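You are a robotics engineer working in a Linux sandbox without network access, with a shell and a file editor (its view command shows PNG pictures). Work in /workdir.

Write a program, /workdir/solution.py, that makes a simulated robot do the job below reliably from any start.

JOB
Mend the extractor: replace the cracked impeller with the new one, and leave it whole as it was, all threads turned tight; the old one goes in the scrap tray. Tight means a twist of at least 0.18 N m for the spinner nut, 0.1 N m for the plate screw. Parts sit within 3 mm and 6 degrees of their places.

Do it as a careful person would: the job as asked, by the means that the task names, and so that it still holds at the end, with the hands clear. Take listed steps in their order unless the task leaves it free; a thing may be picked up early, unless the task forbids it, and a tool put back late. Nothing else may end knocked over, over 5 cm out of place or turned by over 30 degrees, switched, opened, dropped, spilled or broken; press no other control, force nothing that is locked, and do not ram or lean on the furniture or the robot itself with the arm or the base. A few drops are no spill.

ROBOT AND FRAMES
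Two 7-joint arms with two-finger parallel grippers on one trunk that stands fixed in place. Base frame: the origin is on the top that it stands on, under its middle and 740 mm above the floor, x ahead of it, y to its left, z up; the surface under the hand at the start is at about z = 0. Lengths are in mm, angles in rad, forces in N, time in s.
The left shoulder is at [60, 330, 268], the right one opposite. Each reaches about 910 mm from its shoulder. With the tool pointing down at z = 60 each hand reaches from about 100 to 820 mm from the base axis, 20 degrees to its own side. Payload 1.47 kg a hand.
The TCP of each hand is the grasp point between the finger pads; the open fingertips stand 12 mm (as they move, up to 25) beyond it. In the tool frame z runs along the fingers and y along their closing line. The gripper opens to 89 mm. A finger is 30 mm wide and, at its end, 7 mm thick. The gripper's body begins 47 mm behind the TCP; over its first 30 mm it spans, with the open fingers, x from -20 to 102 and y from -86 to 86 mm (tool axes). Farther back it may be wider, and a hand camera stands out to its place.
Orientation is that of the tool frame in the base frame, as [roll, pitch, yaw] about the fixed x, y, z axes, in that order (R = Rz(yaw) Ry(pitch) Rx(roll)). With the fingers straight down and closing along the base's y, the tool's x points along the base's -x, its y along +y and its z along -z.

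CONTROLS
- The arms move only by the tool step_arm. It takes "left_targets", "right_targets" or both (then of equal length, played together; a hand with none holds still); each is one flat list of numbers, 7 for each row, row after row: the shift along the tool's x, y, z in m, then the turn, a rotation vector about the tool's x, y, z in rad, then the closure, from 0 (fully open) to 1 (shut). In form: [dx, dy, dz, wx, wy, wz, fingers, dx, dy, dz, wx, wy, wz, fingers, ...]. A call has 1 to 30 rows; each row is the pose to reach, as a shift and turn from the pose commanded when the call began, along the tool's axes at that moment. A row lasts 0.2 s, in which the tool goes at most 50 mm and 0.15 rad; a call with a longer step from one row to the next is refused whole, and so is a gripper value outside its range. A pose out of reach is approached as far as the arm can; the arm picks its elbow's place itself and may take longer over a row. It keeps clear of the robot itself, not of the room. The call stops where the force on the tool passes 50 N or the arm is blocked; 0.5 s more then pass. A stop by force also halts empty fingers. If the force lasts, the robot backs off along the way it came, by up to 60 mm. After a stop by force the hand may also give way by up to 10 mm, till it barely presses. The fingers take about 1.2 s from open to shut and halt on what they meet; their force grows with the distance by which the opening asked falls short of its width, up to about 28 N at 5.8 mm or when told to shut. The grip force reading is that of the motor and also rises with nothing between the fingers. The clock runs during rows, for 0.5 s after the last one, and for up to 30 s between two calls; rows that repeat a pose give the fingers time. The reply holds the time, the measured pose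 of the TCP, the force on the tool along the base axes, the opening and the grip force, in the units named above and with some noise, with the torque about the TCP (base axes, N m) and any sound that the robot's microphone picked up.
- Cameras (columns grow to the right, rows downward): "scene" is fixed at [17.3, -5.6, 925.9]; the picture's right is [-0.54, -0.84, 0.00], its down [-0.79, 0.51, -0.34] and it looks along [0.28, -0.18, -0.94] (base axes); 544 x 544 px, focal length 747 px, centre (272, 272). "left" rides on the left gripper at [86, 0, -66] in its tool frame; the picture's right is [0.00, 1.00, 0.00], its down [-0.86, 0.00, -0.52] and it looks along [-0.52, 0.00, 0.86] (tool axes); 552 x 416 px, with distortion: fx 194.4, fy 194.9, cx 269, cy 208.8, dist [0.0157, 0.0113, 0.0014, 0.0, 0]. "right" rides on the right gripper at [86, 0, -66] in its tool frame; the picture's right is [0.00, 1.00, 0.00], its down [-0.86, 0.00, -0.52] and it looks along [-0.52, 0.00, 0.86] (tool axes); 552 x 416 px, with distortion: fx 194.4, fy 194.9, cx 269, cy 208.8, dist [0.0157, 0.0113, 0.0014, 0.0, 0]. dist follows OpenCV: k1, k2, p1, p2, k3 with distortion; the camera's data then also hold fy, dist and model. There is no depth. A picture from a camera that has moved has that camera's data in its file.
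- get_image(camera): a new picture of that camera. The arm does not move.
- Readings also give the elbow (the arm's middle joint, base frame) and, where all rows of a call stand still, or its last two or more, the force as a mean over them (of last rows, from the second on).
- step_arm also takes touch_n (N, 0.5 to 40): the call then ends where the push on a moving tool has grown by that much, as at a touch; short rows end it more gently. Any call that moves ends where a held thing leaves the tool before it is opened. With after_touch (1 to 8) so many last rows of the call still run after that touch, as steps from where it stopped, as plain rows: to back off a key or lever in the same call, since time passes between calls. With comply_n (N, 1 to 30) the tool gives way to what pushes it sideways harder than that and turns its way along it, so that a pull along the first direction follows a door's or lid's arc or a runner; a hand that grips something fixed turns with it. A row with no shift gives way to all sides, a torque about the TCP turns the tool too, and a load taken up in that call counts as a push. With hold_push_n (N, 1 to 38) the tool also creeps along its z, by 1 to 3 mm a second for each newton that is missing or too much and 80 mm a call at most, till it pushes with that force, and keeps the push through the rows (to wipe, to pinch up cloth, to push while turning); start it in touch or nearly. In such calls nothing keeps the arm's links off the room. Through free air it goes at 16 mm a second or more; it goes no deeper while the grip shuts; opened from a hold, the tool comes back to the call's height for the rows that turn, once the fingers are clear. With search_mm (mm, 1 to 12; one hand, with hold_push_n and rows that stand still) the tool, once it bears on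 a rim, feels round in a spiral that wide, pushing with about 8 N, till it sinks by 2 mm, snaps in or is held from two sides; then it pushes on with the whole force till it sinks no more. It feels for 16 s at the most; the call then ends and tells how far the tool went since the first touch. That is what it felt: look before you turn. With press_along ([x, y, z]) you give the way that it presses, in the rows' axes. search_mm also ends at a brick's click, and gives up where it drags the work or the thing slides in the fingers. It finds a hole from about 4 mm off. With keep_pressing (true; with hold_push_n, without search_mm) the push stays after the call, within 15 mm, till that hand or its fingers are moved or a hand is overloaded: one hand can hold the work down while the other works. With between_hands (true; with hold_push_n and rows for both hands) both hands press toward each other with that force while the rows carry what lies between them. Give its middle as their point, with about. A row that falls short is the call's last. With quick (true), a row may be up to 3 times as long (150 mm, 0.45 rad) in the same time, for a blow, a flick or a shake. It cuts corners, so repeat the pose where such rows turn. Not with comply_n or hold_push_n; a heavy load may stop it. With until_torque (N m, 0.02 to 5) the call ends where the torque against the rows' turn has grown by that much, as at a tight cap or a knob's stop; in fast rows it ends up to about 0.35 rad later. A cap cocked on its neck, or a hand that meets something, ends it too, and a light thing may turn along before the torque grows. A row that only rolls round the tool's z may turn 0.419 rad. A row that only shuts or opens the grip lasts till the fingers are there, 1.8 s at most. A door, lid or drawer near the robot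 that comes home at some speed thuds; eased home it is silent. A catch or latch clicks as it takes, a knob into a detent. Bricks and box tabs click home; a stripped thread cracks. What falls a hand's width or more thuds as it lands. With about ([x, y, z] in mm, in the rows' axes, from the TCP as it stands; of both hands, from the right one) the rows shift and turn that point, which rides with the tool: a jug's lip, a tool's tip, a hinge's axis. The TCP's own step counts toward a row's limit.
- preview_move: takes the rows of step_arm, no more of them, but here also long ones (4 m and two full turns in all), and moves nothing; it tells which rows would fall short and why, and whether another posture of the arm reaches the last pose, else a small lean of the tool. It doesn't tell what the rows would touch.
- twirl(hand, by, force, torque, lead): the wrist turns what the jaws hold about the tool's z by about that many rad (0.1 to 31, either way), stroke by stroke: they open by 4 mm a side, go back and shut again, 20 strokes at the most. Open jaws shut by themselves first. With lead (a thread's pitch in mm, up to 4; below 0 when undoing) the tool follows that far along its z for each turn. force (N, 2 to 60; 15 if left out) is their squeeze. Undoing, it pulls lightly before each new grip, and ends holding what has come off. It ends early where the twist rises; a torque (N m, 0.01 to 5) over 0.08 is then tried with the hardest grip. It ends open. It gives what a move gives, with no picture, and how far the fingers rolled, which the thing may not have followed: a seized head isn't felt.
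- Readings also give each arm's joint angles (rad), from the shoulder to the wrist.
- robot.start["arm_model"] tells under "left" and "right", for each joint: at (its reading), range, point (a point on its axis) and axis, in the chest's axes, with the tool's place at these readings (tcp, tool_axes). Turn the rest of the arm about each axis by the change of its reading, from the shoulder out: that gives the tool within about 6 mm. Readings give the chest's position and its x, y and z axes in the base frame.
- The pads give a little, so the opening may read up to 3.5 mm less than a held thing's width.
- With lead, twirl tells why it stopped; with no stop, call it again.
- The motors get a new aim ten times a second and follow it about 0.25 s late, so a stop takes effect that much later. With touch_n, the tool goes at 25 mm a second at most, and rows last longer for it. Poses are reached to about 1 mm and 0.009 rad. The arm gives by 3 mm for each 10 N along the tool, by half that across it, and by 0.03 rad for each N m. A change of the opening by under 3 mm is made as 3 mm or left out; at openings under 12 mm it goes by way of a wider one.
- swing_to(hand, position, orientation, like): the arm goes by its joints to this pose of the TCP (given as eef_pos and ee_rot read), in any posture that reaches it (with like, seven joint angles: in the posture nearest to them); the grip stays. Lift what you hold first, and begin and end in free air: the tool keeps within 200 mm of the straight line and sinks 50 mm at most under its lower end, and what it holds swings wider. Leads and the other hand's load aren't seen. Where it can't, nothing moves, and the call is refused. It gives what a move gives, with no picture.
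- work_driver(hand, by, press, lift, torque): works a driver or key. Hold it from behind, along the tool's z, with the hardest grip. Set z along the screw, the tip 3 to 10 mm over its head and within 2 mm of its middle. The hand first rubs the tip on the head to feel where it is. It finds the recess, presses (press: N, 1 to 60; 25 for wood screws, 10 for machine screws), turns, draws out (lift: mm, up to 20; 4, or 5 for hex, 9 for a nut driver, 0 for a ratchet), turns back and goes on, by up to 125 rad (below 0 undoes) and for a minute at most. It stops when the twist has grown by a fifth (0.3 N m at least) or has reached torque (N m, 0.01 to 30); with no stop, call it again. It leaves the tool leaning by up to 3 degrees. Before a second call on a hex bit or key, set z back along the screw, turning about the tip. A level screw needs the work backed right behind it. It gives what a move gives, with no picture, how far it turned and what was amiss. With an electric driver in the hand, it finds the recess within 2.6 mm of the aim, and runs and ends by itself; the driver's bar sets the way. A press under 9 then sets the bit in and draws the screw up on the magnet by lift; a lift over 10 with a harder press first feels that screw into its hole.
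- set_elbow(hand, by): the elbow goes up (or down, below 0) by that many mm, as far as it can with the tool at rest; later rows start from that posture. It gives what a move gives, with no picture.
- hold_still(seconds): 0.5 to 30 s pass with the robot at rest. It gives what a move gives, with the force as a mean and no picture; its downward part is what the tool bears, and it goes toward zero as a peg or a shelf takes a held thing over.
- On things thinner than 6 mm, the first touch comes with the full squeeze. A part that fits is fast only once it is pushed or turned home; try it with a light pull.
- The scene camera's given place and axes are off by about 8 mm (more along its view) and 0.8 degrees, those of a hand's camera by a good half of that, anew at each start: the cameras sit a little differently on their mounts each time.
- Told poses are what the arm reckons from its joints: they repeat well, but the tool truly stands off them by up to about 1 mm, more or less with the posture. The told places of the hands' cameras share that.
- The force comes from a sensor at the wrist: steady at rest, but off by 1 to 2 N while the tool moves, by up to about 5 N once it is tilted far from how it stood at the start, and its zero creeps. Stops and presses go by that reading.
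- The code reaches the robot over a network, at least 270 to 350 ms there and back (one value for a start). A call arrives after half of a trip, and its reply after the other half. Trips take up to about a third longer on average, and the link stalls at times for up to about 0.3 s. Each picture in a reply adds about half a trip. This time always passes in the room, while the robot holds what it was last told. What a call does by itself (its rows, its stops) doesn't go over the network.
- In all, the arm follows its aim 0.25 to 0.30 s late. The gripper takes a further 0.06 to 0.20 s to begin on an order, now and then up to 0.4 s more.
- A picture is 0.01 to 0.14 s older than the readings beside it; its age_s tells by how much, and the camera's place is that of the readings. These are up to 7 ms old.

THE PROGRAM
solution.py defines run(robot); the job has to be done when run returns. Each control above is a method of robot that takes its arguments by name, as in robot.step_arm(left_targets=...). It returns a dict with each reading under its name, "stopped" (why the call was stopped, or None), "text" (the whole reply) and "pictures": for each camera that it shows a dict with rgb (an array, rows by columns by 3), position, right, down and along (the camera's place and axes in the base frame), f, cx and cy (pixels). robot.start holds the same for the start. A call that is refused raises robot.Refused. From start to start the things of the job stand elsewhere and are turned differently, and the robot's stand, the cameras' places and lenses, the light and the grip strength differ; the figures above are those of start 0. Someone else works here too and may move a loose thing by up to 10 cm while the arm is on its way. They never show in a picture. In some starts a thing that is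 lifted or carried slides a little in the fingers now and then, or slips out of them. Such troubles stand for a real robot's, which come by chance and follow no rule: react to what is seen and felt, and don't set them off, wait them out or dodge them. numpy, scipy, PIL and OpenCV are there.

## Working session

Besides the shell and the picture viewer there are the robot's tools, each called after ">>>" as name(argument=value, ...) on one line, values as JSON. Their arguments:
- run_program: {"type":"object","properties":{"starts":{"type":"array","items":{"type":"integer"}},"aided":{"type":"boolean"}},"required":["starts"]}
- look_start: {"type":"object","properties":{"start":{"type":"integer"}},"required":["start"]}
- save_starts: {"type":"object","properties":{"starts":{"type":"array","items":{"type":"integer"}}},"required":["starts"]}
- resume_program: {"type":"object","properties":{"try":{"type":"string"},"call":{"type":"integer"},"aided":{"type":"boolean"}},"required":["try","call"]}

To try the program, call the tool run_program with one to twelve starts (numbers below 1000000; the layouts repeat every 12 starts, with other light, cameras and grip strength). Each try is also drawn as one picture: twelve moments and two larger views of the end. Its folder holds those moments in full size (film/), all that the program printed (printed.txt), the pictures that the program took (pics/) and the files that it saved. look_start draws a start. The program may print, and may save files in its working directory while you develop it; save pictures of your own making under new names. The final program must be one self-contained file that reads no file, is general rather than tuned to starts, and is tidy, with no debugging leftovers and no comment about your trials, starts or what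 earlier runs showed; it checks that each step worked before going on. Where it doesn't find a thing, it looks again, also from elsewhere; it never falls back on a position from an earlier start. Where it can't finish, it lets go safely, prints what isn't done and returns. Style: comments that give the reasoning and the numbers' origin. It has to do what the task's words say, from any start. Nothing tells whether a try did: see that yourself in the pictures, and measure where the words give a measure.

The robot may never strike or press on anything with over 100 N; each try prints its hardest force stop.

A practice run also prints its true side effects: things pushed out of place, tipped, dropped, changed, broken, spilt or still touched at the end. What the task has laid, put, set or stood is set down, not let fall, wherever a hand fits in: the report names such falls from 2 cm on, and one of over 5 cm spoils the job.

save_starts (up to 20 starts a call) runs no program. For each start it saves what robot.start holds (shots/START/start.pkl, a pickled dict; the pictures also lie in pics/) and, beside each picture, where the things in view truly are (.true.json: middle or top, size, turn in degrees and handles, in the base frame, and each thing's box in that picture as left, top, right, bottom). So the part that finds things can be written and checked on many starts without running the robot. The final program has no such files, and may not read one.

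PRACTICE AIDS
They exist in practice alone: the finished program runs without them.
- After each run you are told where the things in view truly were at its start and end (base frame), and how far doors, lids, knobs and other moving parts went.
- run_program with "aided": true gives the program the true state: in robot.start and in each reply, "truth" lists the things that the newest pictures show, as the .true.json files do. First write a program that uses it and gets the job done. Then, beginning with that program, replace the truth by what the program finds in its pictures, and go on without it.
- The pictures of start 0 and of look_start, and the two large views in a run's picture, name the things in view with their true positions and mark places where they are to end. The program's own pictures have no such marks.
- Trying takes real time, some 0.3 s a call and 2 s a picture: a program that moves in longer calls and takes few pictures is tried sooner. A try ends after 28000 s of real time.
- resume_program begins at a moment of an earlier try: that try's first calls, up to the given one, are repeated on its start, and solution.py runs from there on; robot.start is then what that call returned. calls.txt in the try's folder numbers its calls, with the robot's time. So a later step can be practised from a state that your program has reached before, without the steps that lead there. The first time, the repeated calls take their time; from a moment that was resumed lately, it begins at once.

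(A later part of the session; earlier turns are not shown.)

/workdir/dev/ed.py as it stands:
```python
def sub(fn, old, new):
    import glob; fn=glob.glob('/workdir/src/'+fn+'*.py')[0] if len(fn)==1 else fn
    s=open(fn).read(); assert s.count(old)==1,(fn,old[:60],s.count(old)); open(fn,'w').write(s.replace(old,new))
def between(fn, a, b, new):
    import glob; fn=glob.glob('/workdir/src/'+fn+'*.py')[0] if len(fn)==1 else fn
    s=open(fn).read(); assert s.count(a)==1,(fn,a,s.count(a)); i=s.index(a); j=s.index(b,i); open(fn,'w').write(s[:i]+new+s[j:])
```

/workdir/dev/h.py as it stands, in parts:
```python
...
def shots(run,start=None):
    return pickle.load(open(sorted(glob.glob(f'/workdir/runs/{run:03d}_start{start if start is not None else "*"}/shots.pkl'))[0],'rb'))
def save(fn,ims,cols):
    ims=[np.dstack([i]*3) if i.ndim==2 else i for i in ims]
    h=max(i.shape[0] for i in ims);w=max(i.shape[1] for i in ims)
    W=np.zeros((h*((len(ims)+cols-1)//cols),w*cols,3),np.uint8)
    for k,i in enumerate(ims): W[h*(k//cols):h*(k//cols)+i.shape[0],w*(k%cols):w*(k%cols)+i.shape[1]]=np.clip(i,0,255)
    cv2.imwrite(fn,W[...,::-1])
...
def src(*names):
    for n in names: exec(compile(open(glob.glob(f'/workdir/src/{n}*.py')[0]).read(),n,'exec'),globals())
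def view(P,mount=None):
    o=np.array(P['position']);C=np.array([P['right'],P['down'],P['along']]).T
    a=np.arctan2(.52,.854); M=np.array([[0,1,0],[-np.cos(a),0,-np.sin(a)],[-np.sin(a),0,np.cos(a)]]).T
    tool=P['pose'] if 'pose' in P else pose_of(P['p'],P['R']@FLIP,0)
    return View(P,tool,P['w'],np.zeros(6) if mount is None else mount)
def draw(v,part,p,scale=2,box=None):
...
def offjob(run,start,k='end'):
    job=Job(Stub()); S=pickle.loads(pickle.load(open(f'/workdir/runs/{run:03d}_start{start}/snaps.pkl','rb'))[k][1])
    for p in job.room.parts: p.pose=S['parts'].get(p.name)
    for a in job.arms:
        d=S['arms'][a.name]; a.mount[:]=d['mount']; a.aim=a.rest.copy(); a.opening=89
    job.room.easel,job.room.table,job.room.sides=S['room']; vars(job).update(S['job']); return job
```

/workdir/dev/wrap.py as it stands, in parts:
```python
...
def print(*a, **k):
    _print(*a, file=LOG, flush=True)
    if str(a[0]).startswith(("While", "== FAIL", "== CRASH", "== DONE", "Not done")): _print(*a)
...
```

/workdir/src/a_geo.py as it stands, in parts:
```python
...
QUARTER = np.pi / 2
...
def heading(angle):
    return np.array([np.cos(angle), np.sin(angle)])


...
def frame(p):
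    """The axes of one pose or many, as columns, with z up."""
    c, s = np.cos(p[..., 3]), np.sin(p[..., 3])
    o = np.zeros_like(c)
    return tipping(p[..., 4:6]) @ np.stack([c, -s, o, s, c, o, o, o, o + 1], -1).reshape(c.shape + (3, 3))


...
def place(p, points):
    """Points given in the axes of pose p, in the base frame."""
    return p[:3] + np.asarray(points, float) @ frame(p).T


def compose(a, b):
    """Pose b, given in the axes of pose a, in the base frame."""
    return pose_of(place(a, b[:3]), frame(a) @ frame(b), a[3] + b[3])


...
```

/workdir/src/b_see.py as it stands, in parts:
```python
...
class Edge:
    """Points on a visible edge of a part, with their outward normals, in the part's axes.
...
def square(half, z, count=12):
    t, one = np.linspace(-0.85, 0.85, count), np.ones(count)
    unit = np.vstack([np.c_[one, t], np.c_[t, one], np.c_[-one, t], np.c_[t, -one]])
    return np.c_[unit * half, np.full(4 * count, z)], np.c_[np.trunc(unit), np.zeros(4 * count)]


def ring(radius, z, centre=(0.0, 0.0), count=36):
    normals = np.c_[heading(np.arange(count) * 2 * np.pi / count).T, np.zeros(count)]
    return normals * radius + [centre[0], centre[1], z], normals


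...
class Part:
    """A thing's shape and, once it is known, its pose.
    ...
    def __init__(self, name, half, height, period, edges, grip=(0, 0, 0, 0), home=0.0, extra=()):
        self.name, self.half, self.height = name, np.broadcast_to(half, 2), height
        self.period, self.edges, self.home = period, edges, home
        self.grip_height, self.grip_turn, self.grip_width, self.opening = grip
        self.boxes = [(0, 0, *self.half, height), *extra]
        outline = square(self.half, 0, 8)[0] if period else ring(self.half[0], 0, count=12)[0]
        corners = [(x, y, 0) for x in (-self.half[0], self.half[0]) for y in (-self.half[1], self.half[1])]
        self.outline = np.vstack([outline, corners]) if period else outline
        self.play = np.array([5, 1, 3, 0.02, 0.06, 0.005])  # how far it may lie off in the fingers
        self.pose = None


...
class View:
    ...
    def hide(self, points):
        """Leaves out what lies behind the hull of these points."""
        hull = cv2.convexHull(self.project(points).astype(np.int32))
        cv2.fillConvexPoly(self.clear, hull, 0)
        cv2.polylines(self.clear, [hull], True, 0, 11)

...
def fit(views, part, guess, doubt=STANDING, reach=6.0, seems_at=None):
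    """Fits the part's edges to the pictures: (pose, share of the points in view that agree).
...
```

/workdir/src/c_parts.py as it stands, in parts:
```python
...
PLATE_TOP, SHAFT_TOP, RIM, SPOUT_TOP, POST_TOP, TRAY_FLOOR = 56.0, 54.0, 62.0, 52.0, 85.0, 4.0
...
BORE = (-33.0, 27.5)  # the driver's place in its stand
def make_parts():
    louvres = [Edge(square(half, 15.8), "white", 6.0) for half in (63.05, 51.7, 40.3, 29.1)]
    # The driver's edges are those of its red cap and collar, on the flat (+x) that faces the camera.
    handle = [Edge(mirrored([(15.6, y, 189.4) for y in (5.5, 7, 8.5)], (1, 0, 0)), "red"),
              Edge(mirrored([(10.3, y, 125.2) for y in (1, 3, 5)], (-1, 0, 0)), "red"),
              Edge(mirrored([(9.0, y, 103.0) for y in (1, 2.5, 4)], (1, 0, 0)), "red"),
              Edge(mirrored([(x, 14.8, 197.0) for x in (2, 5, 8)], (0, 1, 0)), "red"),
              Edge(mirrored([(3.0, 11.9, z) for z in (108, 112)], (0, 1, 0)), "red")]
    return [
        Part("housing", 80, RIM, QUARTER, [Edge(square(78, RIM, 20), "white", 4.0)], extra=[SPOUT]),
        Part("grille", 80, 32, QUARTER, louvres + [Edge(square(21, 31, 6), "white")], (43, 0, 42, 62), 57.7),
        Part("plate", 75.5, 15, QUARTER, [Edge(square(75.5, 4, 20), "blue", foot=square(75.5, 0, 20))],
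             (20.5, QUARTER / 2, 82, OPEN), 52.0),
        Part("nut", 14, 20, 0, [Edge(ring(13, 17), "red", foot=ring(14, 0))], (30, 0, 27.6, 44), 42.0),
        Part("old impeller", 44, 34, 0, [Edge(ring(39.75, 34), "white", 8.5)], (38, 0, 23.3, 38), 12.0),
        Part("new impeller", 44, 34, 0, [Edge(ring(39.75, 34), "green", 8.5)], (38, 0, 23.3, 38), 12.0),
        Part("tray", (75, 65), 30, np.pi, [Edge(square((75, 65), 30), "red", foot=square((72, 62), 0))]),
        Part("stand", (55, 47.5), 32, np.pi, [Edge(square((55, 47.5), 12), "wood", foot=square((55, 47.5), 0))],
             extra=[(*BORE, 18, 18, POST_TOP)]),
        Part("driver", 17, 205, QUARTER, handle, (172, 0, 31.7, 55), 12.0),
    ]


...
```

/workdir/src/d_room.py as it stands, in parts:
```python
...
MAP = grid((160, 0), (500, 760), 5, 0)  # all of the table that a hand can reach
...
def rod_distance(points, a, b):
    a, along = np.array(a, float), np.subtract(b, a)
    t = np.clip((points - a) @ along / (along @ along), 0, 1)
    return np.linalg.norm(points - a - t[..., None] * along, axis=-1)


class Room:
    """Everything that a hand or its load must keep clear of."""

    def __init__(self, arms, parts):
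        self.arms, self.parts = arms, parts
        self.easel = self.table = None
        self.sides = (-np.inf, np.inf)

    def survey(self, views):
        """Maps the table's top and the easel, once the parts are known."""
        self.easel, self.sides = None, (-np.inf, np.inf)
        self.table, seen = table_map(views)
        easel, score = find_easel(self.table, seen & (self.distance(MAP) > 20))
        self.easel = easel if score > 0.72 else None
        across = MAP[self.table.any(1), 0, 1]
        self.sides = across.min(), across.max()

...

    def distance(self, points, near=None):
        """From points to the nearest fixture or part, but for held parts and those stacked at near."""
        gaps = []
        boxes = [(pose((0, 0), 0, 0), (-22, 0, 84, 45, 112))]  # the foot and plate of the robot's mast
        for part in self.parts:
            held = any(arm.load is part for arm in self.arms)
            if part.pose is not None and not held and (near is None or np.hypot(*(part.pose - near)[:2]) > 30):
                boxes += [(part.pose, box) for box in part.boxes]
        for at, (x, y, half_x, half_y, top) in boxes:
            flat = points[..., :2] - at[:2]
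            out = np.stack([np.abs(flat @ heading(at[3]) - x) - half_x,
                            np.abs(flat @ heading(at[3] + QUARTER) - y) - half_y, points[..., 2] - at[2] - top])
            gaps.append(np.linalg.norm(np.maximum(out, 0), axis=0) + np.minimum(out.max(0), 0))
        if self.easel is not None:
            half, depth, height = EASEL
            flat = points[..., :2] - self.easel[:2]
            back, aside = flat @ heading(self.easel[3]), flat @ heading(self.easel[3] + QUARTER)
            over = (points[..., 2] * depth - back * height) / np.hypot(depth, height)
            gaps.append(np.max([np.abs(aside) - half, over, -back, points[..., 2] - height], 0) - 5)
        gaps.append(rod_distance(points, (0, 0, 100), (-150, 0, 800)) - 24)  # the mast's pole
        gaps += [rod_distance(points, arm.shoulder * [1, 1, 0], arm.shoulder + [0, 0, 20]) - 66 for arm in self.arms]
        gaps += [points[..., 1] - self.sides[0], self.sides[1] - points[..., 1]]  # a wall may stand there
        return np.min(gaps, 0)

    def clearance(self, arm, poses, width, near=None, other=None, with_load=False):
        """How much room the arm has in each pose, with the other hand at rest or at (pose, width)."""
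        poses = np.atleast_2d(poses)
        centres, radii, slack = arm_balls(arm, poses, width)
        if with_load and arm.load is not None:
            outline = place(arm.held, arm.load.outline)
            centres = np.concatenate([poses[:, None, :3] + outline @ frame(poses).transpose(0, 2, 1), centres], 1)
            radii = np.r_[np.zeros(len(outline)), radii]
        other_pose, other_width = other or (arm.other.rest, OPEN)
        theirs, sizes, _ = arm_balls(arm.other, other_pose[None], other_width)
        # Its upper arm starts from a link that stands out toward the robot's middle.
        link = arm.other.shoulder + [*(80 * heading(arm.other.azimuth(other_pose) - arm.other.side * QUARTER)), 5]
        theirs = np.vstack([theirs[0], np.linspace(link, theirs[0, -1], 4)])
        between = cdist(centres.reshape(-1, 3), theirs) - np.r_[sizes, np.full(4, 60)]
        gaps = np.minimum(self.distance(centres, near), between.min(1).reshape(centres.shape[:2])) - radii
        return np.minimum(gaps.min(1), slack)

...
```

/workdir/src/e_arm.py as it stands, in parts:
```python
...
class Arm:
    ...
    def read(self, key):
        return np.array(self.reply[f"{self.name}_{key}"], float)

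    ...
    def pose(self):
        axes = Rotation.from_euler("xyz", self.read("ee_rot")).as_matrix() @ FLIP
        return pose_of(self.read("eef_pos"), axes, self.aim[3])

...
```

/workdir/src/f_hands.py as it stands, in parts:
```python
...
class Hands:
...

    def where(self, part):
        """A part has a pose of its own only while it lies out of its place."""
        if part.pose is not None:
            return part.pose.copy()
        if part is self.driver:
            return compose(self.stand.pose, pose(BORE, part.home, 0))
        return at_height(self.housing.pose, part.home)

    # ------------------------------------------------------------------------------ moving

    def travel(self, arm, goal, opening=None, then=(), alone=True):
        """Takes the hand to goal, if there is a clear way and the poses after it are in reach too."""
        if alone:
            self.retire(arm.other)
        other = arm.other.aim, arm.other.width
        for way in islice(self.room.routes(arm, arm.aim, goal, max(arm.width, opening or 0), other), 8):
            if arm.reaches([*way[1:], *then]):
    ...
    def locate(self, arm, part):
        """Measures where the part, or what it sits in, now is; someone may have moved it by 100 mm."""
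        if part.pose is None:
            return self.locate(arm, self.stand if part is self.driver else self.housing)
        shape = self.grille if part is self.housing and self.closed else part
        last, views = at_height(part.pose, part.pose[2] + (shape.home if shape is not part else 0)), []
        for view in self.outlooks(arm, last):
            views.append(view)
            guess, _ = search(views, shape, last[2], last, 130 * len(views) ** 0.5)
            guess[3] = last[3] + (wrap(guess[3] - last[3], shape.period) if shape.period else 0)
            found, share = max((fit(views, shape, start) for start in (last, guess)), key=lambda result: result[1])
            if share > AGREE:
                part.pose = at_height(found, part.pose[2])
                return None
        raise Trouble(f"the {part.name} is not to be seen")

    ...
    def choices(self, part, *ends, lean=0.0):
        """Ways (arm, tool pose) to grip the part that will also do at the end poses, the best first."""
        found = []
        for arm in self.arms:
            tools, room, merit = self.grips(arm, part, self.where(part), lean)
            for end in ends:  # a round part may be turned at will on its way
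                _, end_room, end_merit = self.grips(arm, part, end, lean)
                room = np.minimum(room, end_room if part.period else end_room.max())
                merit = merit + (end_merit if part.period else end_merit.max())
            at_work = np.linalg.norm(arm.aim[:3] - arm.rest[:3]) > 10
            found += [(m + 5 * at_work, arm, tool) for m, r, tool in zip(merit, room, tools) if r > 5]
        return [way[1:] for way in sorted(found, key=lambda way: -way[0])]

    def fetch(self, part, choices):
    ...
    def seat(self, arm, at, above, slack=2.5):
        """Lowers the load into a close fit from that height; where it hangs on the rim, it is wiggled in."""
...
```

View /workdir/dev/a.png

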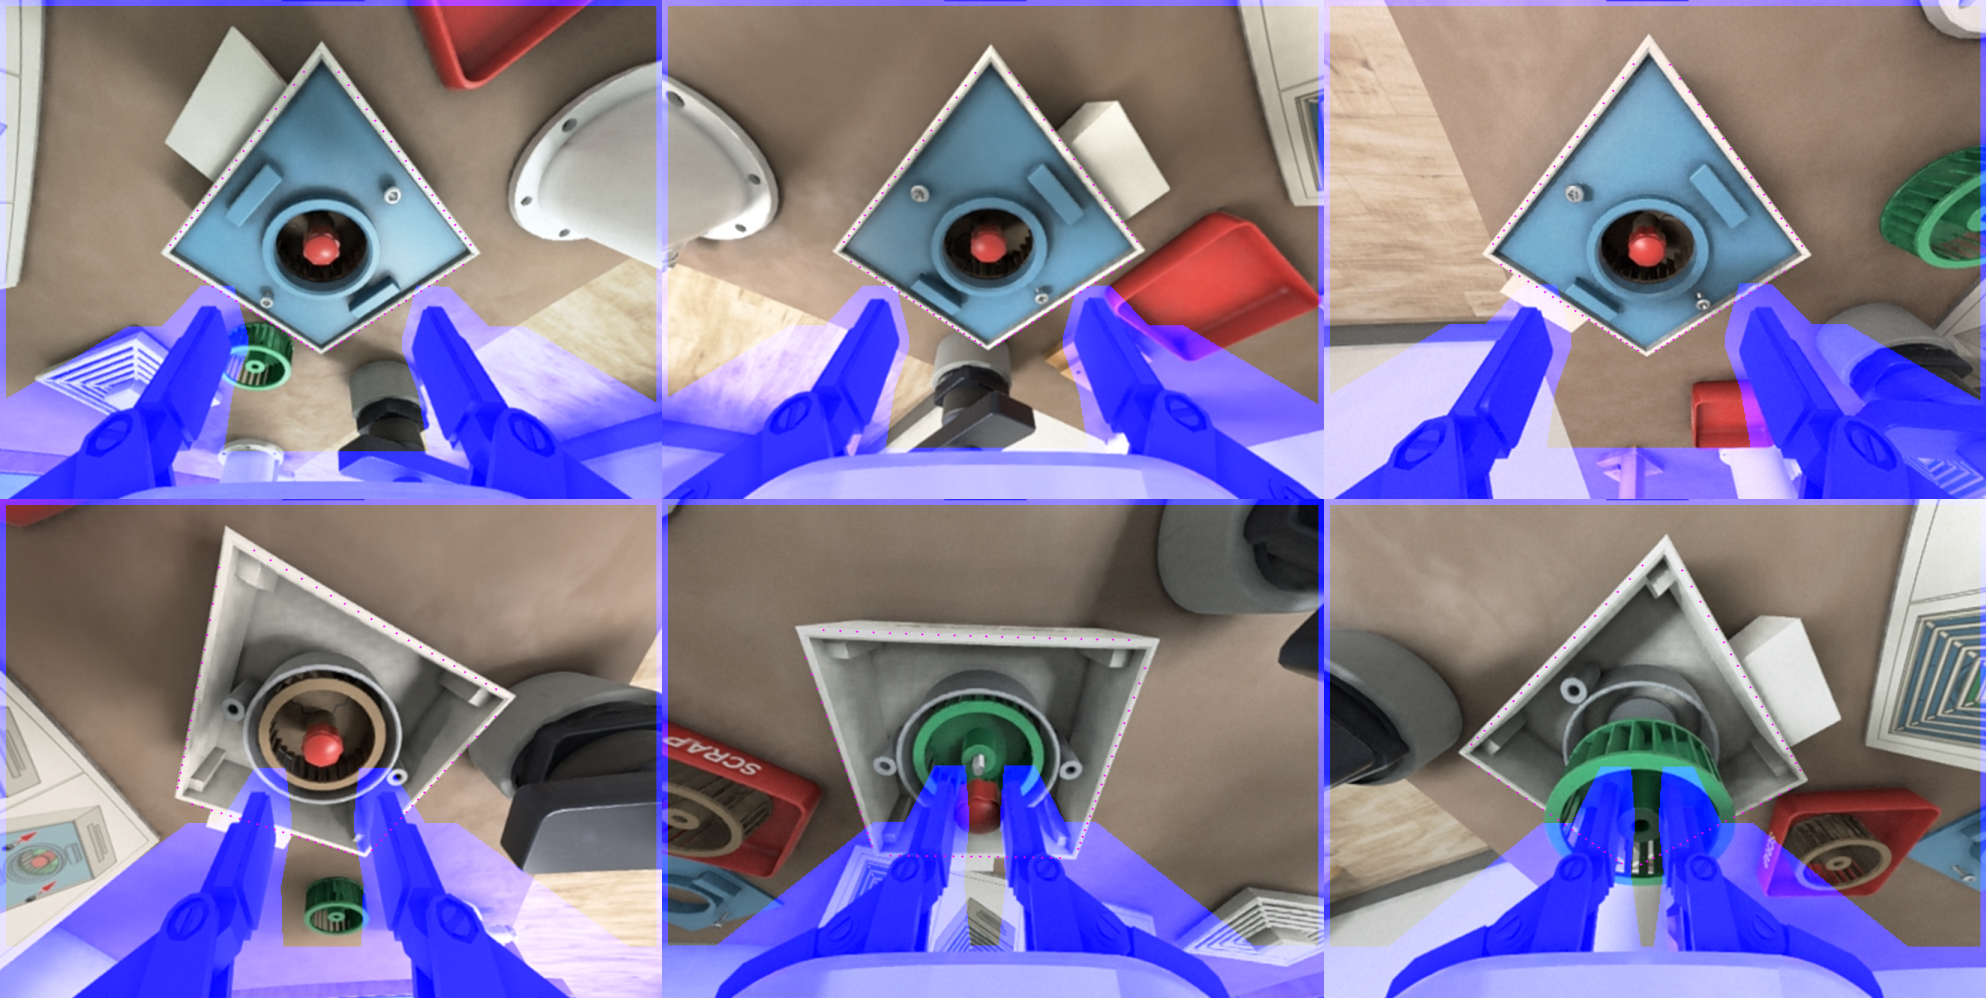

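```bash
cd /workdir && cat > dev/e40.py <<'E'
import h; from h import *; src(*'abcdefg'); globals().update(vars(h))
data=[]; parts={p.name:p for p in make_parts()}
for s in range(48,60):
    for k,P in enumerate(shots(35,s)):
        t=[t for t in P['truth'] or [] if t['name']=='fan housing']
        if not t or P['step']<3 or 'locate' not in P['who']: continue
        t=t[0]; y=np.radians(t['yaw']); at=pose(np.array(t['centre'][:2])-17*heading(y+QUARTER),0,y)
        if np.hypot(*(at-P['pose'])[:2])>100: continue
        v=view(P,P['mount'])
        if P['load']:
            L=parts[P['load']]; v.hide(place(compose(P['pose'],P['held']),np.vstack([L.outline,L.outline+[0,0,L.height]])))
        data.append((s,k,P['step'],v,at))
def inward(o): return o[0],-o[1]
models={'strip':[Edge(square(78, RIM, 20), "white", 4.0)],
 'steps':[Edge(square(80, RIM, 20), "white", foot=square(80,0,20)),Edge(inward(square(76,RIM,20)),'white')],
 'inner':[Edge(inward(square(76,RIM,20)),'white')],
 'outer':[Edge(square(80, RIM, 20), "white", foot=square(80,0,20))]}
for n,e in models.items():
    part=Part('housing',80,RIM,QUARTER,e); R=[]
    for s,k,st,v,at in data:
        p,sh=fit([v],part,at+[1.5,-1.5,0,.01,0,0]); R.append([st,*((p-at)[:3]@frame(v.tool))[:2],np.degrees(p[3]-at[3]),sh])
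    R=np.array(R)
    for st in np.unique(R[:,0]):
        r=R[R[:,0]==st]; print(n,'step',st,'n',len(r),'mean',r[:,1:].mean(0),'sd',r[:,1:4].std(0),'minshare %.2f'%r[:,4].min(),'max',np.abs(r[:,1:3]).max().round(1))
E
cd dev; python e40.py
```

```text
strip step 3.0 n 42 mean [-0.36 -0.34  0.07  0.94] sd [0.76 0.83 0.35] minshare 0.71 max 2.4
strip step 4.0 n 15 mean [-0.43  0.24  0.03  0.59] sd [0.63 0.95 0.32] minshare 0.51 max 2.4
strip step 5.0 n 7 mean [-0.4   0.44  0.02  0.58] sd [0.68 1.29 0.31] minshare 0.48 max 1.9
strip step 6.0 n 1 mean [-1.06  0.21 -0.26  0.65] sd [0. 0. 0.] minshare 0.65 max 1.1
strip step 7.0 n 1 mean [-0.89  0.31 -0.27  0.75] sd [0. 0. 0.] minshare 0.75 max 0.9
strip step 8.0 n 3 mean [-0.95  1.27 -0.12  0.61] sd [0.21 0.43 0.01] minshare 0.61 max 1.6
steps step 3.0 n 42 mean [-0.45 -0.34  0.05  0.92] sd [0.79 0.8  0.36] minshare 0.75 max 2.4
steps step 4.0 n 15 mean [-0.44  0.23  0.04  0.58] sd [0.63 0.94 0.34] minshare 0.48 max 2.5
steps step 5.0 n 7 mean [-0.61  0.04  0.03  0.58] sd [0.72 1.4  0.32] minshare 0.46 max 1.9
steps step 6.0 n 1 mean [-1.07  0.21 -0.27  0.61] sd [0. 0. 0.] minshare 0.61 max 1.1
steps step 7.0 n 1 mean [-0.9   0.32 -0.28  0.7 ] sd [0. 0. 0.] minshare 0.70 max 0.9
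steps step 8.0 n 3 mean [-1.03  1.28 -0.12  0.62] sd [0.2  0.44 0.01] minshare 0.62 max 1.6
inner step 3.0 n 42 mean [-0.34 -0.32  0.1   0.92] sd [0.83 0.92 0.39] minshare 0.69 max 2.5
inner step 4.0 n 15 mean [-0.51  0.24  0.01  0.55] sd [0.7  0.99 0.31] minshare 0.48 max 2.6
inner step 5.0 n 7 mean [-0.79 -0.09  0.04  0.58] sd [0.56 1.29 0.32] minshare 0.42 max 1.9
inner step 6.0 n 1 mean [-1.26  0.25 -0.29  0.5 ] sd [0. 0. 0.] minshare 0.50 max 1.3
inner step 7.0 n 1 mean [-2.99 -1.27 -0.35  0.67] sd [0. 0. 0.] minshare 0.67 max 3.0
inner step 8.0 n 3 mean [-1.02  1.37 -0.13  0.62] sd [0.19 0.43 0.01] minshare 0.62 max 1.7
outer step 3.0 n 42 mean [-0.59 -0.33  0.01  0.92] sd [0.78 0.76 0.34] minshare 0.70 max 2.4
outer step 4.0 n 15 mean [-0.33  0.19  0.04  0.59] sd [0.63 0.89 0.33] minshare 0.46 max 2.2
outer step 5.0 n 7 mean [-1.   -0.73  0.05  0.63] sd [0.48 1.25 0.33] minshare 0.60 max 1.9
outer step 6.0 n 1 mean [-0.95  0.21 -0.27  0.63] sd [0. 0. 0.] minshare 0.63 max 0.9
outer step 7.0 n 1 mean [-0.82  0.32 -0.28  0.75] sd [0. 0. 0.] minshare 0.75 max 0.8
outer step 8.0 n 3 mean [-1.05  1.19 -0.1   0.62] sd [0.2  0.44 0.01] minshare 0.62 max 1.5
```

```bash
cd /workdir && cat >> dev/e40.py <<'E'
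print()
for n in ('strip','steps'):
    part=Part('housing',80,RIM,QUARTER,models[n]); R=[]
    for s,k,st,v,at in data:
        p,sh=fit([v],part,at+[1.5,-1.5,0,.01,0,0],np.array([20,20,5,.3,0,0])); R.append([st,*((p-at)[:3]@frame(v.tool)),np.degrees(p[3]-at[3]),sh])
    R=np.array(R)
    for st in np.unique(R[:,0]):
        r=R[R[:,0]==st]; print(n,'step',st,'n',len(r),'mean',r[:,1:].mean(0),'sd',r[:,1:5].std(0),'minshare %.2f'%r[:,5].min(),'max',np.abs(r[:,1:3]).max().round(1))
# joint fit of half & z over all views
for name,mk in (('strip',lambda a,z:[Edge(square(a,z,20),'white',4.0)]),):
  for a in (77,77.5,78,78.5,79):
    row=[]
    for z in (60,61,62,63,64):
        part=Part('housing',80,RIM,QUARTER,mk(a,z)); sh=[fit([v],part,at)[1] for s,k,st,v,at in data[::3]]; row.append(np.mean(sh))
    print(a,np.array(row))
E
cd dev; python e40.py | awk '/^$/,0'
```

```text
strip step 3.0 n 42 mean [-0.52 -0.51 -2.37 -0.03  1.  ] sd [0.49 0.62 0.42 0.23] minshare 0.94 max 2.0
strip step 4.0 n 15 mean [-0.46  0.5  -2.23  0.03  0.98] sd [0.74 0.53 0.68 0.32] minshare 0.85 max 1.6
strip step 5.0 n 7 mean [-0.69 -0.51 -2.58  0.02  0.99] sd [0.74 0.57 0.14 0.3 ] minshare 0.95 max 1.7
strip step 6.0 n 1 mean [-0.63  0.41 -2.47 -0.27  1.  ] sd [0. 0. 0. 0.] minshare 1.00 max 0.6
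strip step 7.0 n 1 mean [-0.5   0.16 -2.25 -0.28  1.  ] sd [0. 0. 0. 0.] minshare 1.00 max 0.5
strip step 8.0 n 3 mean [-1.21 -0.16 -2.17 -0.14  0.96] sd [0.21 0.43 0.02 0.01] minshare 0.95 max 1.5
steps step 3.0 n 42 mean [-0.58 -0.52 -2.48 -0.03  0.98] sd [0.5  0.62 0.46 0.25] minshare 0.90 max 2.0
steps step 4.0 n 15 mean [-0.59  0.5  -2.45  0.04  0.98] sd [0.55 0.54 0.36 0.32] minshare 0.89 max 1.7
steps step 5.0 n 7 mean [-0.85 -0.51 -2.63  0.03  0.95] sd [0.64 0.54 0.1  0.31] minshare 0.86 max 1.7
steps step 6.0 n 1 mean [-0.62  0.38 -2.49 -0.29  0.98] sd [0. 0. 0. 0.] minshare 0.98 max 0.6
steps step 7.0 n 1 mean [-0.51  0.19 -2.28 -0.3   0.93] sd [0. 0. 0. 0.] minshare 0.93 max 0.5
steps step 8.0 n 3 mean [-1.28 -0.14 -2.19 -0.14  0.97] sd [0.21 0.43 0.01 0.01] minshare 0.97 max 1.6
77 [0.84 0.98 0.99 0.89 0.86]
77.5 [0.98 0.99 0.9  0.85 0.78]
78 [0.99 0.91 0.82 0.72 0.65]
78.5 [0.9  0.79 0.67 0.64 0.63]
79 [0.73 0.65 0.64 0.63 0.63]
```

```bash
cd /workdir && python - <<'E'
exec(open('dev/ed.py').read())
sub('c','[Edge(square(78, RIM, 20), "white", 4.0)]','[Edge(square(78, 59.7, 20), "white", 4.0)]')
sub('c','[Edge(ring(13, 17), "red", foot=ring(14, 0))]','[Edge(ring(11.8, 15.5), "red", foot=ring(13.3, 0))]')
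E
cat > dev/e41.py <<'E'
import h; from h import *; src(*'abcdefg'); globals().update(vars(h))
TN = {"housing": "fan housing","grille": "fan grille", "plate": "inlet plate", "nut": "spinner nut", "old impeller": "cracked impeller","new impeller": "new impeller","tray":"scrap tray","stand":"screwdriver stand"}
parts={p.name:p for p in make_parts()}; R={}
for s in range(48,60):
    for k,P in enumerate(shots(35,s)):
        if P['step']<1: continue
        v=view(P,P['mount'])
        for n,part in parts.items():
            t=[t for t in P['truth'] or [] if t['name']==TN.get(n)]
            if not t: continue
            t=t[0]; y=np.radians(t['yaw']); z=t['foot_top_z'][0]
            at=pose(np.array(t['centre'][:2])-(17*heading(y+QUARTER) if n=='housing' else 0),t['centre'][2]-part.height/2 if z>5 else z,y)
            held=P['load']==n
            if np.hypot(*(at-P['pose'])[:2])>(170 if z<5 and n not in('housing','stand') else 30 if n!='stand' else 60) or (n=='housing' and P['step']<3) or t['tilt']>3: continue
            if not held and z>5 and n not in ('grille',) and not (n=='new impeller' and P['step']==8) and not (n=='old impeller' and P['step']in(5,6)): continue
            p,sh=fit([v],part,at,np.array([20,20,5,.3,0,0])); p2,sh2=fit([v],part,at)
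            R.setdefault((n,'held' if held else 'table' if z<5 else 'home'),[]).append([*((p-at)[:3]@frame(v.tool)),sh,*((p2-at)[:3]@frame(v.tool))[:2],sh2])
for k,r in sorted(R.items()):
    r=np.array(r); r=r[r[:,3]>0.3]; print(k,len(r),'mean',r.mean(0),'sd',r.std(0))
E
cd dev; python e41.py
```

```text
Traceback (most recent call last):
  File "/workdir/dev/e41.py", line 11, in <module>
    t=t[0]; y=np.radians(t['yaw']); z=t['foot_top_z'][0]
                                      ~^^^^^^^^^^^^^^
KeyError: 'foot_top_z'
```

```bash
cd /workdir/dev && sed -i "s/if t\['name'\]==TN.get(n)\]/if t['name']==TN.get(n) and 'centre' in t]/" e41.py && python e41.py
```

```text
('grille', 'held') 12 mean [-0.02  0.22  0.09  0.8  -0.06  0.24  0.79] sd [0.69 0.62 0.43 0.02 0.73 0.62 0.04]
('grille', 'home') 18 mean [-0.24  0.44  0.67  0.92 -0.44  0.45  0.91] sd [0.75 0.67 0.41 0.02 0.73 0.66 0.02]
('grille', 'table') 4 mean [-1.58 -0.43 -0.26  0.71 -1.58 -0.41  0.71] sd [0.08 0.13 0.33 0.05 0.11 0.1  0.05]
('housing', 'table') 29 mean [-0.71  0.07 -0.09  0.98 -0.7   0.06  0.98] sd [0.57 0.64 0.28 0.03 0.57 0.65 0.03]
('new impeller', 'held') 2 mean [ 1.44 -0.25  0.29  0.89  1.27 -0.2   0.86] sd [0.02 0.01 0.1  0.   0.03 0.01 0.03]
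('new impeller', 'home') 6 mean [ 0.62 -0.34  0.06  0.84  0.6  -0.33  0.84] sd [0.2  0.43 0.03 0.   0.2  0.43 0.  ]
('new impeller', 'table') 29 mean [ 0.94 -0.1   0.44  0.8   0.84 -0.07  0.8 ] sd [1.05 0.76 0.48 0.23 1.03 0.77 0.23]
('nut', 'held') 14 mean [-1.62  0.07 -1.31  0.92 -0.21  0.03  0.86] sd [0.63 0.72 0.58 0.09 0.6  0.87 0.12]
('nut', 'table') 8 mean [-1.69 -0.04 -1.18  0.92 -1.07 -0.14  0.92] sd [0.37 0.52 0.98 0.07 0.29 0.58 0.07]
('old impeller', 'held') 2 mean [ 3.63 -0.69  2.77  0.59  1.87 -0.03  0.51] sd [0.44 0.37 0.58 0.04 0.04 0.03 0.01]
('old impeller', 'home') 8 mean [ 0.72 -0.22  0.09  0.98  0.68 -0.22  0.98] sd [0.55 0.54 0.19 0.03 0.58 0.54 0.03]
('plate', 'held') 8 mean [-1.    0.28 -1.06  0.92 -1.27  0.29  0.76] sd [0.56 0.77 0.42 0.01 0.56 0.78 0.09]
('plate', 'table') 2 mean [-1.33 -0.06 -0.86  0.93 -0.82  0.46  0.9 ] sd [1.04 1.23 0.83 0.07 0.55 0.72 0.1 ]
('stand', 'table') 59 mean [-0.98  0.38 -1.29  0.89 -0.89  0.46  0.88] sd [0.89 0.45 1.1  0.05 0.91 0.45 0.06]
('tray', 'table') 35 mean [-0.63 -0.84  0.07  0.91 -0.58 -0.75  0.93] sd [0.47 0.89 1.59 0.13 0.53 0.63 0.11]
```

```bash
cd /workdir && cat > dev/e42.py <<'E'
import h; from h import *; src(*'abcdefg'); globals().update(vars(h))
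parts={p.name:p for p in make_parts()}; ims=[]
S=shots(35,50)
for k,n,tn in ((33,'new impeller','new impeller'),(35,'new impeller','new impeller'),(37,'new impeller','new impeller'),(32,'old impeller','cracked impeller')):
    P=S[k]; v=view(P,P['mount']); t=[t for t in P['truth'] if t['name']==tn][0]
    at=pose(t['centre'],t['centre'][2]-17,0); v.clear[:]=1
    ims.append(draw(v,parts[n],at,4,700))
save('a.png',ims,2)
E
cd dev; python e42.py
```

```text
(no output)
```

View /workdir/dev/a.png

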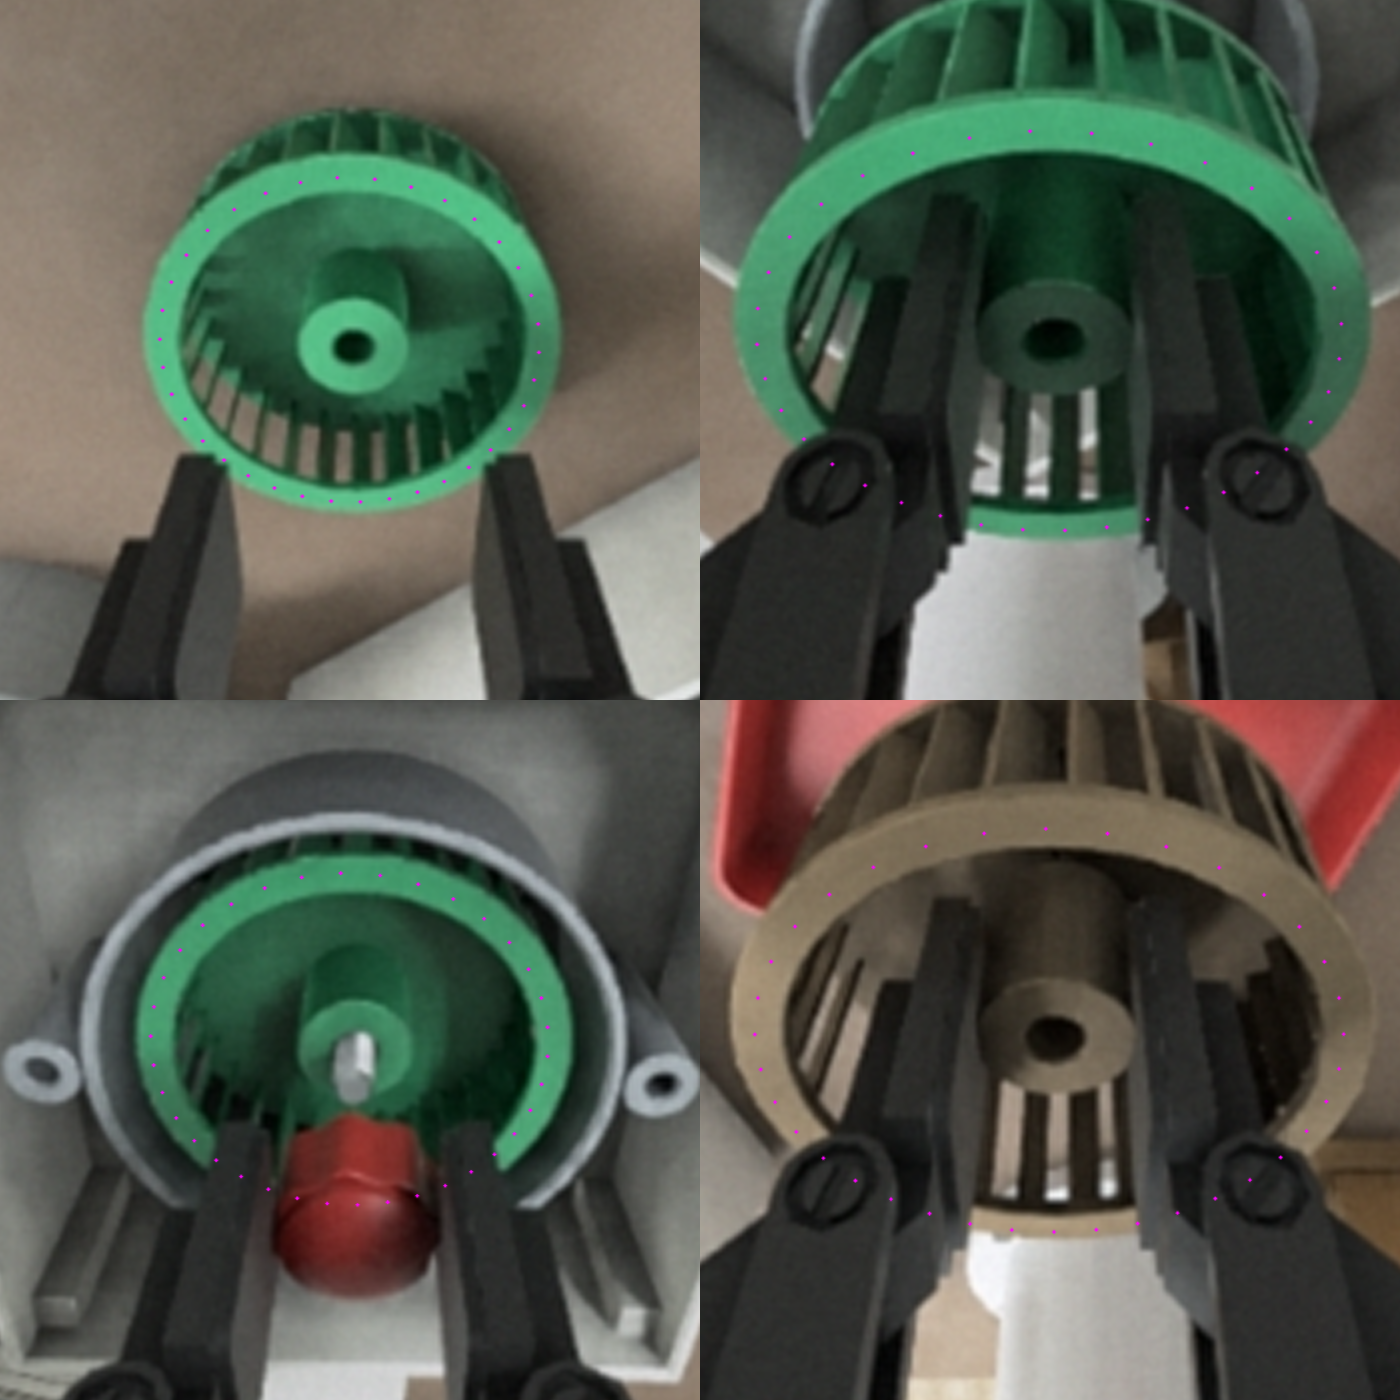

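```bash
cd /workdir && python - <<'E'
exec(open('dev/ed.py').read())
# ---- parts: host / seat
sub('b','''        self.pose = None
''','''        self.pose = None  # set only while it lies loose, out of its place in its host
        self.host, self.seat = None, pose((0, 0), home, 0)

    @property
    def at(self):
        if self.pose is not None:
            return self.pose.copy()
        return None if self.host is None or self.host.pose is None else compose(self.host.pose, self.seat)
''')
sub('c','''    return [
        Part("housing"''','''    rings = [[Edge(ring(39.75, 34), channel, 8.5, foot=ring(39.75, 32.7))] for channel in ("white", "green")]
    parts = housing, grille, plate, nut, old, new, _, stand, driver = [
        Part("housing"''')
sub('c','[Edge(ring(39.75, 34), "white", 8.5)]','rings[0]')
sub('c','[Edge(ring(39.75, 34), "green", 8.5)]','rings[1]')
sub('c','''12.0),
    ]
''','''12.0),
    ]
    for part in (grille, plate, nut, old, new):
        part.host = housing
    driver.host, driver.seat[:2] = stand, BORE
    nut.play = np.array([4, 1, 0.5, 0, 0, 0])  # too small for a picture to tell its lean
    return parts
''')
# ---- room
sub('d','''        self.sides = (-np.inf, np.inf)

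''','''        self.walls = (-np.inf, np.inf, np.inf)
        self.known_free = max(arm.aim[0] for arm in arms) + 50  # no wall stands where a hand started

''')
sub('d','self.easel, self.sides = None, (-np.inf, np.inf)','self.easel, self.walls = None, (-np.inf, np.inf, np.inf)')
sub('d','''        across = MAP[self.table.any(1), 0, 1]
        self.sides = across.min(), across.max()''','''        x, y, _ = MAP[self.table].T
        self.walls = y.min(), y.max(), max(x.max(), self.known_free)  # one may stand at each edge''')
between('d','    def distance(self, points, near=None):','        for at, (x, y','''    def distance(self, points, near=None, bases=True):
        """From points to the nearest fixture or part, but for held parts and those stacked at near."""
        right, left, ahead = self.walls
        gaps = [points[..., 1] - right, left - points[..., 1], ahead - points[..., 0]]
        boxes = [(pose((0, 0), 0, 0), (-22, 0, 84, 45, 112))]  # the foot and plate of the robot's mast
        for part in self.parts:
            at, held = part.at, any(arm.load is part for arm in self.arms)
            if at is not None and not held and (near is None or np.hypot(*(at - near)[:2]) > 30):
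                boxes += [(at, box) for box in part.boxes]
''')
sub('d','''        gaps += [rod_distance(points, arm.shoulder * [1, 1, 0], arm.shoulder + [0, 0, 20]) - 66 for arm in self.arms]
        gaps += [points[..., 1] - self.sides[0], self.sides[1] - points[..., 1]]  # a wall may stand there
''','''        gaps += [base_distance(points, arm) for arm in self.arms if bases]
''')
sub('d','''class Room:''','''def base_distance(points, arm):
    return rod_distance(points, arm.shoulder * [1, 1, 0], arm.shoulder + [0, 0, 20]) - 66


class Room:''')
sub('d','''        gaps = np.minimum(self.distance(centres, near), between.min(1).reshape(centres.shape[:2])) - radii
''','''        own = base_distance(centres, arm)
        own[:, -5:] = np.inf  # the forearm folds over its own base as far as the elbow's stop lets it
        gaps = np.min([self.distance(centres, near, bases=False), own, base_distance(centres, arm.other),
                       between.min(1).reshape(own.shape)], 0) - radii
''')
# ---- hands
between('f','    def where(self, part):','    # ------------------------------------------------------------------------------ moving','')
import re,glob
for fn in glob.glob('src/[fg]*.py'):
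    s=open(fn).read(); s=re.sub(r'self\.where\(([\w.]+)\)',r'\1.at',s); open(fn,'w').write(s)
sub('f','return self.locate(arm, self.stand if part is self.driver else self.housing)','return self.locate(arm, part.host)')
E
sed -i 's/job.room.sides/job.room.walls/g' dev/wrap.py dev/h.py; grep -n "\.at\b" src/f_hands.py src/g_job.py | head -30
```

```text
src/f_hands.py:99:            tools, room, merit = self.grips(arm, part, part.at, lean)
src/f_hands.py:111:            before = part.at
src/f_hands.py:119:            tool = compose(part.at, grip)
src/f_hands.py:128:                    at = part.at
src/g_job.py:53:        views, far, seems_at, last = [], [], [], self.grille.at
src/g_job.py:103:                              in zip(*self.grips(arm, self.driver, self.driver.at, lean)) if room > 5]
src/g_job.py:297:            at = self.driver.at
```

```bash
cd /workdir && grep -n "host" src/*.py | head -20 && sed -n '150,215p' src/d_room.py
```

```text
src/b_see.py:51:        self.pose = None  # set only while it lies loose, out of its place in its host
src/b_see.py:52:        self.host, self.seat = None, pose((0, 0), home, 0)
src/b_see.py:58:        return None if self.host is None or self.host.pose is None else compose(self.host.pose, self.seat)
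src/c_parts.py:34:        part.host = housing
src/c_parts.py:35:    driver.host, driver.seat[:2] = stand, BORE
src/f_hands.py:60:            return self.locate(arm, part.host)
class Room:
    """Everything that a hand or its load must keep clear of."""

    def __init__(self, arms, parts):
        self.arms, self.parts = arms, parts
        self.easel = self.table = None
        self.walls = (-np.inf, np.inf, np.inf)
        self.known_free = max(arm.aim[0] for arm in arms) + 50  # no wall stands where a hand started

    def survey(self, views):
        """Maps the table's top and the easel, once the parts are known."""
        self.easel, self.walls = None, (-np.inf, np.inf, np.inf)
        self.table, seen = table_map(views)
        easel, score = find_easel(self.table, seen & (self.distance(MAP) > 20))
        self.easel = easel if score > 0.72 else None
        x, y, _ = MAP[self.table].T
        self.walls = y.min(), y.max(), max(x.max(), self.known_free)  # one may stand at each edge

    def on_table(self, points, near):
        """Whether the points lie on bare table, or on what the fan at near hides of it."""
        cells = np.clip(np.round((points[:, :2] - MAP[0, 0, :2]) / 5).astype(int), 0, np.array(MAP.shape[1::-1]) - 1)
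        return np.all(self.table[cells[:, 1], cells[:, 0]] | (np.linalg.norm(points[:, :2] - near[:2], axis=1) < 135))

    def distance(self, points, near=None, bases=True):
        """From points to the nearest fixture or part, but for held parts and those stacked at near."""
        right, left, ahead = self.walls
        gaps = [points[..., 1] - right, left - points[..., 1], ahead - points[..., 0]]
        boxes = [(pose((0, 0), 0, 0), (-22, 0, 84, 45, 112))]  # the foot and plate of the robot's mast
        for part in self.parts:
            at, held = part.at, any(arm.load is part for arm in self.arms)
            if at is not None and not held and (near is None or np.hypot(*(at - near)[:2]) > 30):
                boxes += [(at, box) for box in part.boxes]
        for at, (x, y, half_x, half_y, top) in boxes:
            flat = points[..., :2] - at[:2]
            out = np.stack([np.abs(flat @ heading(at[3]) - x) - half_x,
                            np.abs(flat @ heading(at[3] + QUARTER) - y) - half_y, points[..., 2] - at[2] - top])
            gaps.append(np.linalg.norm(np.maximum(out, 0), axis=0) + np.minimum(out.max(0), 0))
        if self.easel is not None:
            half, depth, height = EASEL
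            flat = points[..., :2] - self.easel[:2]
            back, aside = flat @ heading(self.easel[3]), flat @ heading(self.easel[3] + QUARTER)
            over = (points[..., 2] * depth - back * height) / np.hypot(depth, height)
            gaps.append(np.max([np.abs(aside) - half, over, -back, points[..., 2] - height], 0) - 5)
        gaps.append(rod_distance(points, (0, 0, 100), (-150, 0, 800)) - 24)  # the mast's pole
        gaps += [base_distance(points, arm) for arm in self.arms if bases]
        return np.min(gaps, 0)

    def clearance(self, arm, poses, width, near=None, other=None, with_load=False):
        """How much room the arm has in each pose, with the other hand at rest or at (pose, width)."""
        poses = np.atleast_2d(poses)
        centres, radii, slack = arm_balls(arm, poses, width)
        if with_load and arm.load is not None:
            outline = place(arm.held, arm.load.outline)
            centres = np.concatenate([poses[:, None, :3] + outline @ frame(poses).transpose(0, 2, 1), centres], 1)
            radii = np.r_[np.zeros(len(outline)), radii]
        other_pose, other_width = other or (arm.other.rest, OPEN)
        theirs, sizes, _ = arm_balls(arm.other, other_pose[None], other_width)
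        # Its upper arm starts from a link that stands out toward the robot's middle.
        link = arm.other.shoulder + [*(80 * heading(arm.other.azimuth(other_pose) - arm.other.side * QUARTER)), 5]
        theirs = np.vstack([theirs[0], np.linspace(link, theirs[0, -1], 4)])
        between = cdist(centres.reshape(-1, 3), theirs) - np.r_[sizes, np.full(4, 60)]
        own = base_distance(centres, arm)
        own[:, -5:] = np.inf  # the forearm folds over its own base as far as the elbow's stop lets it
        gaps = np.min([self.distance(centres, near, bases=False), own, base_distance(centres, arm.other),
                       between.min(1).reshape(own.shape)], 0) - radii
        return np.minimum(gaps.min(1), slack)
```

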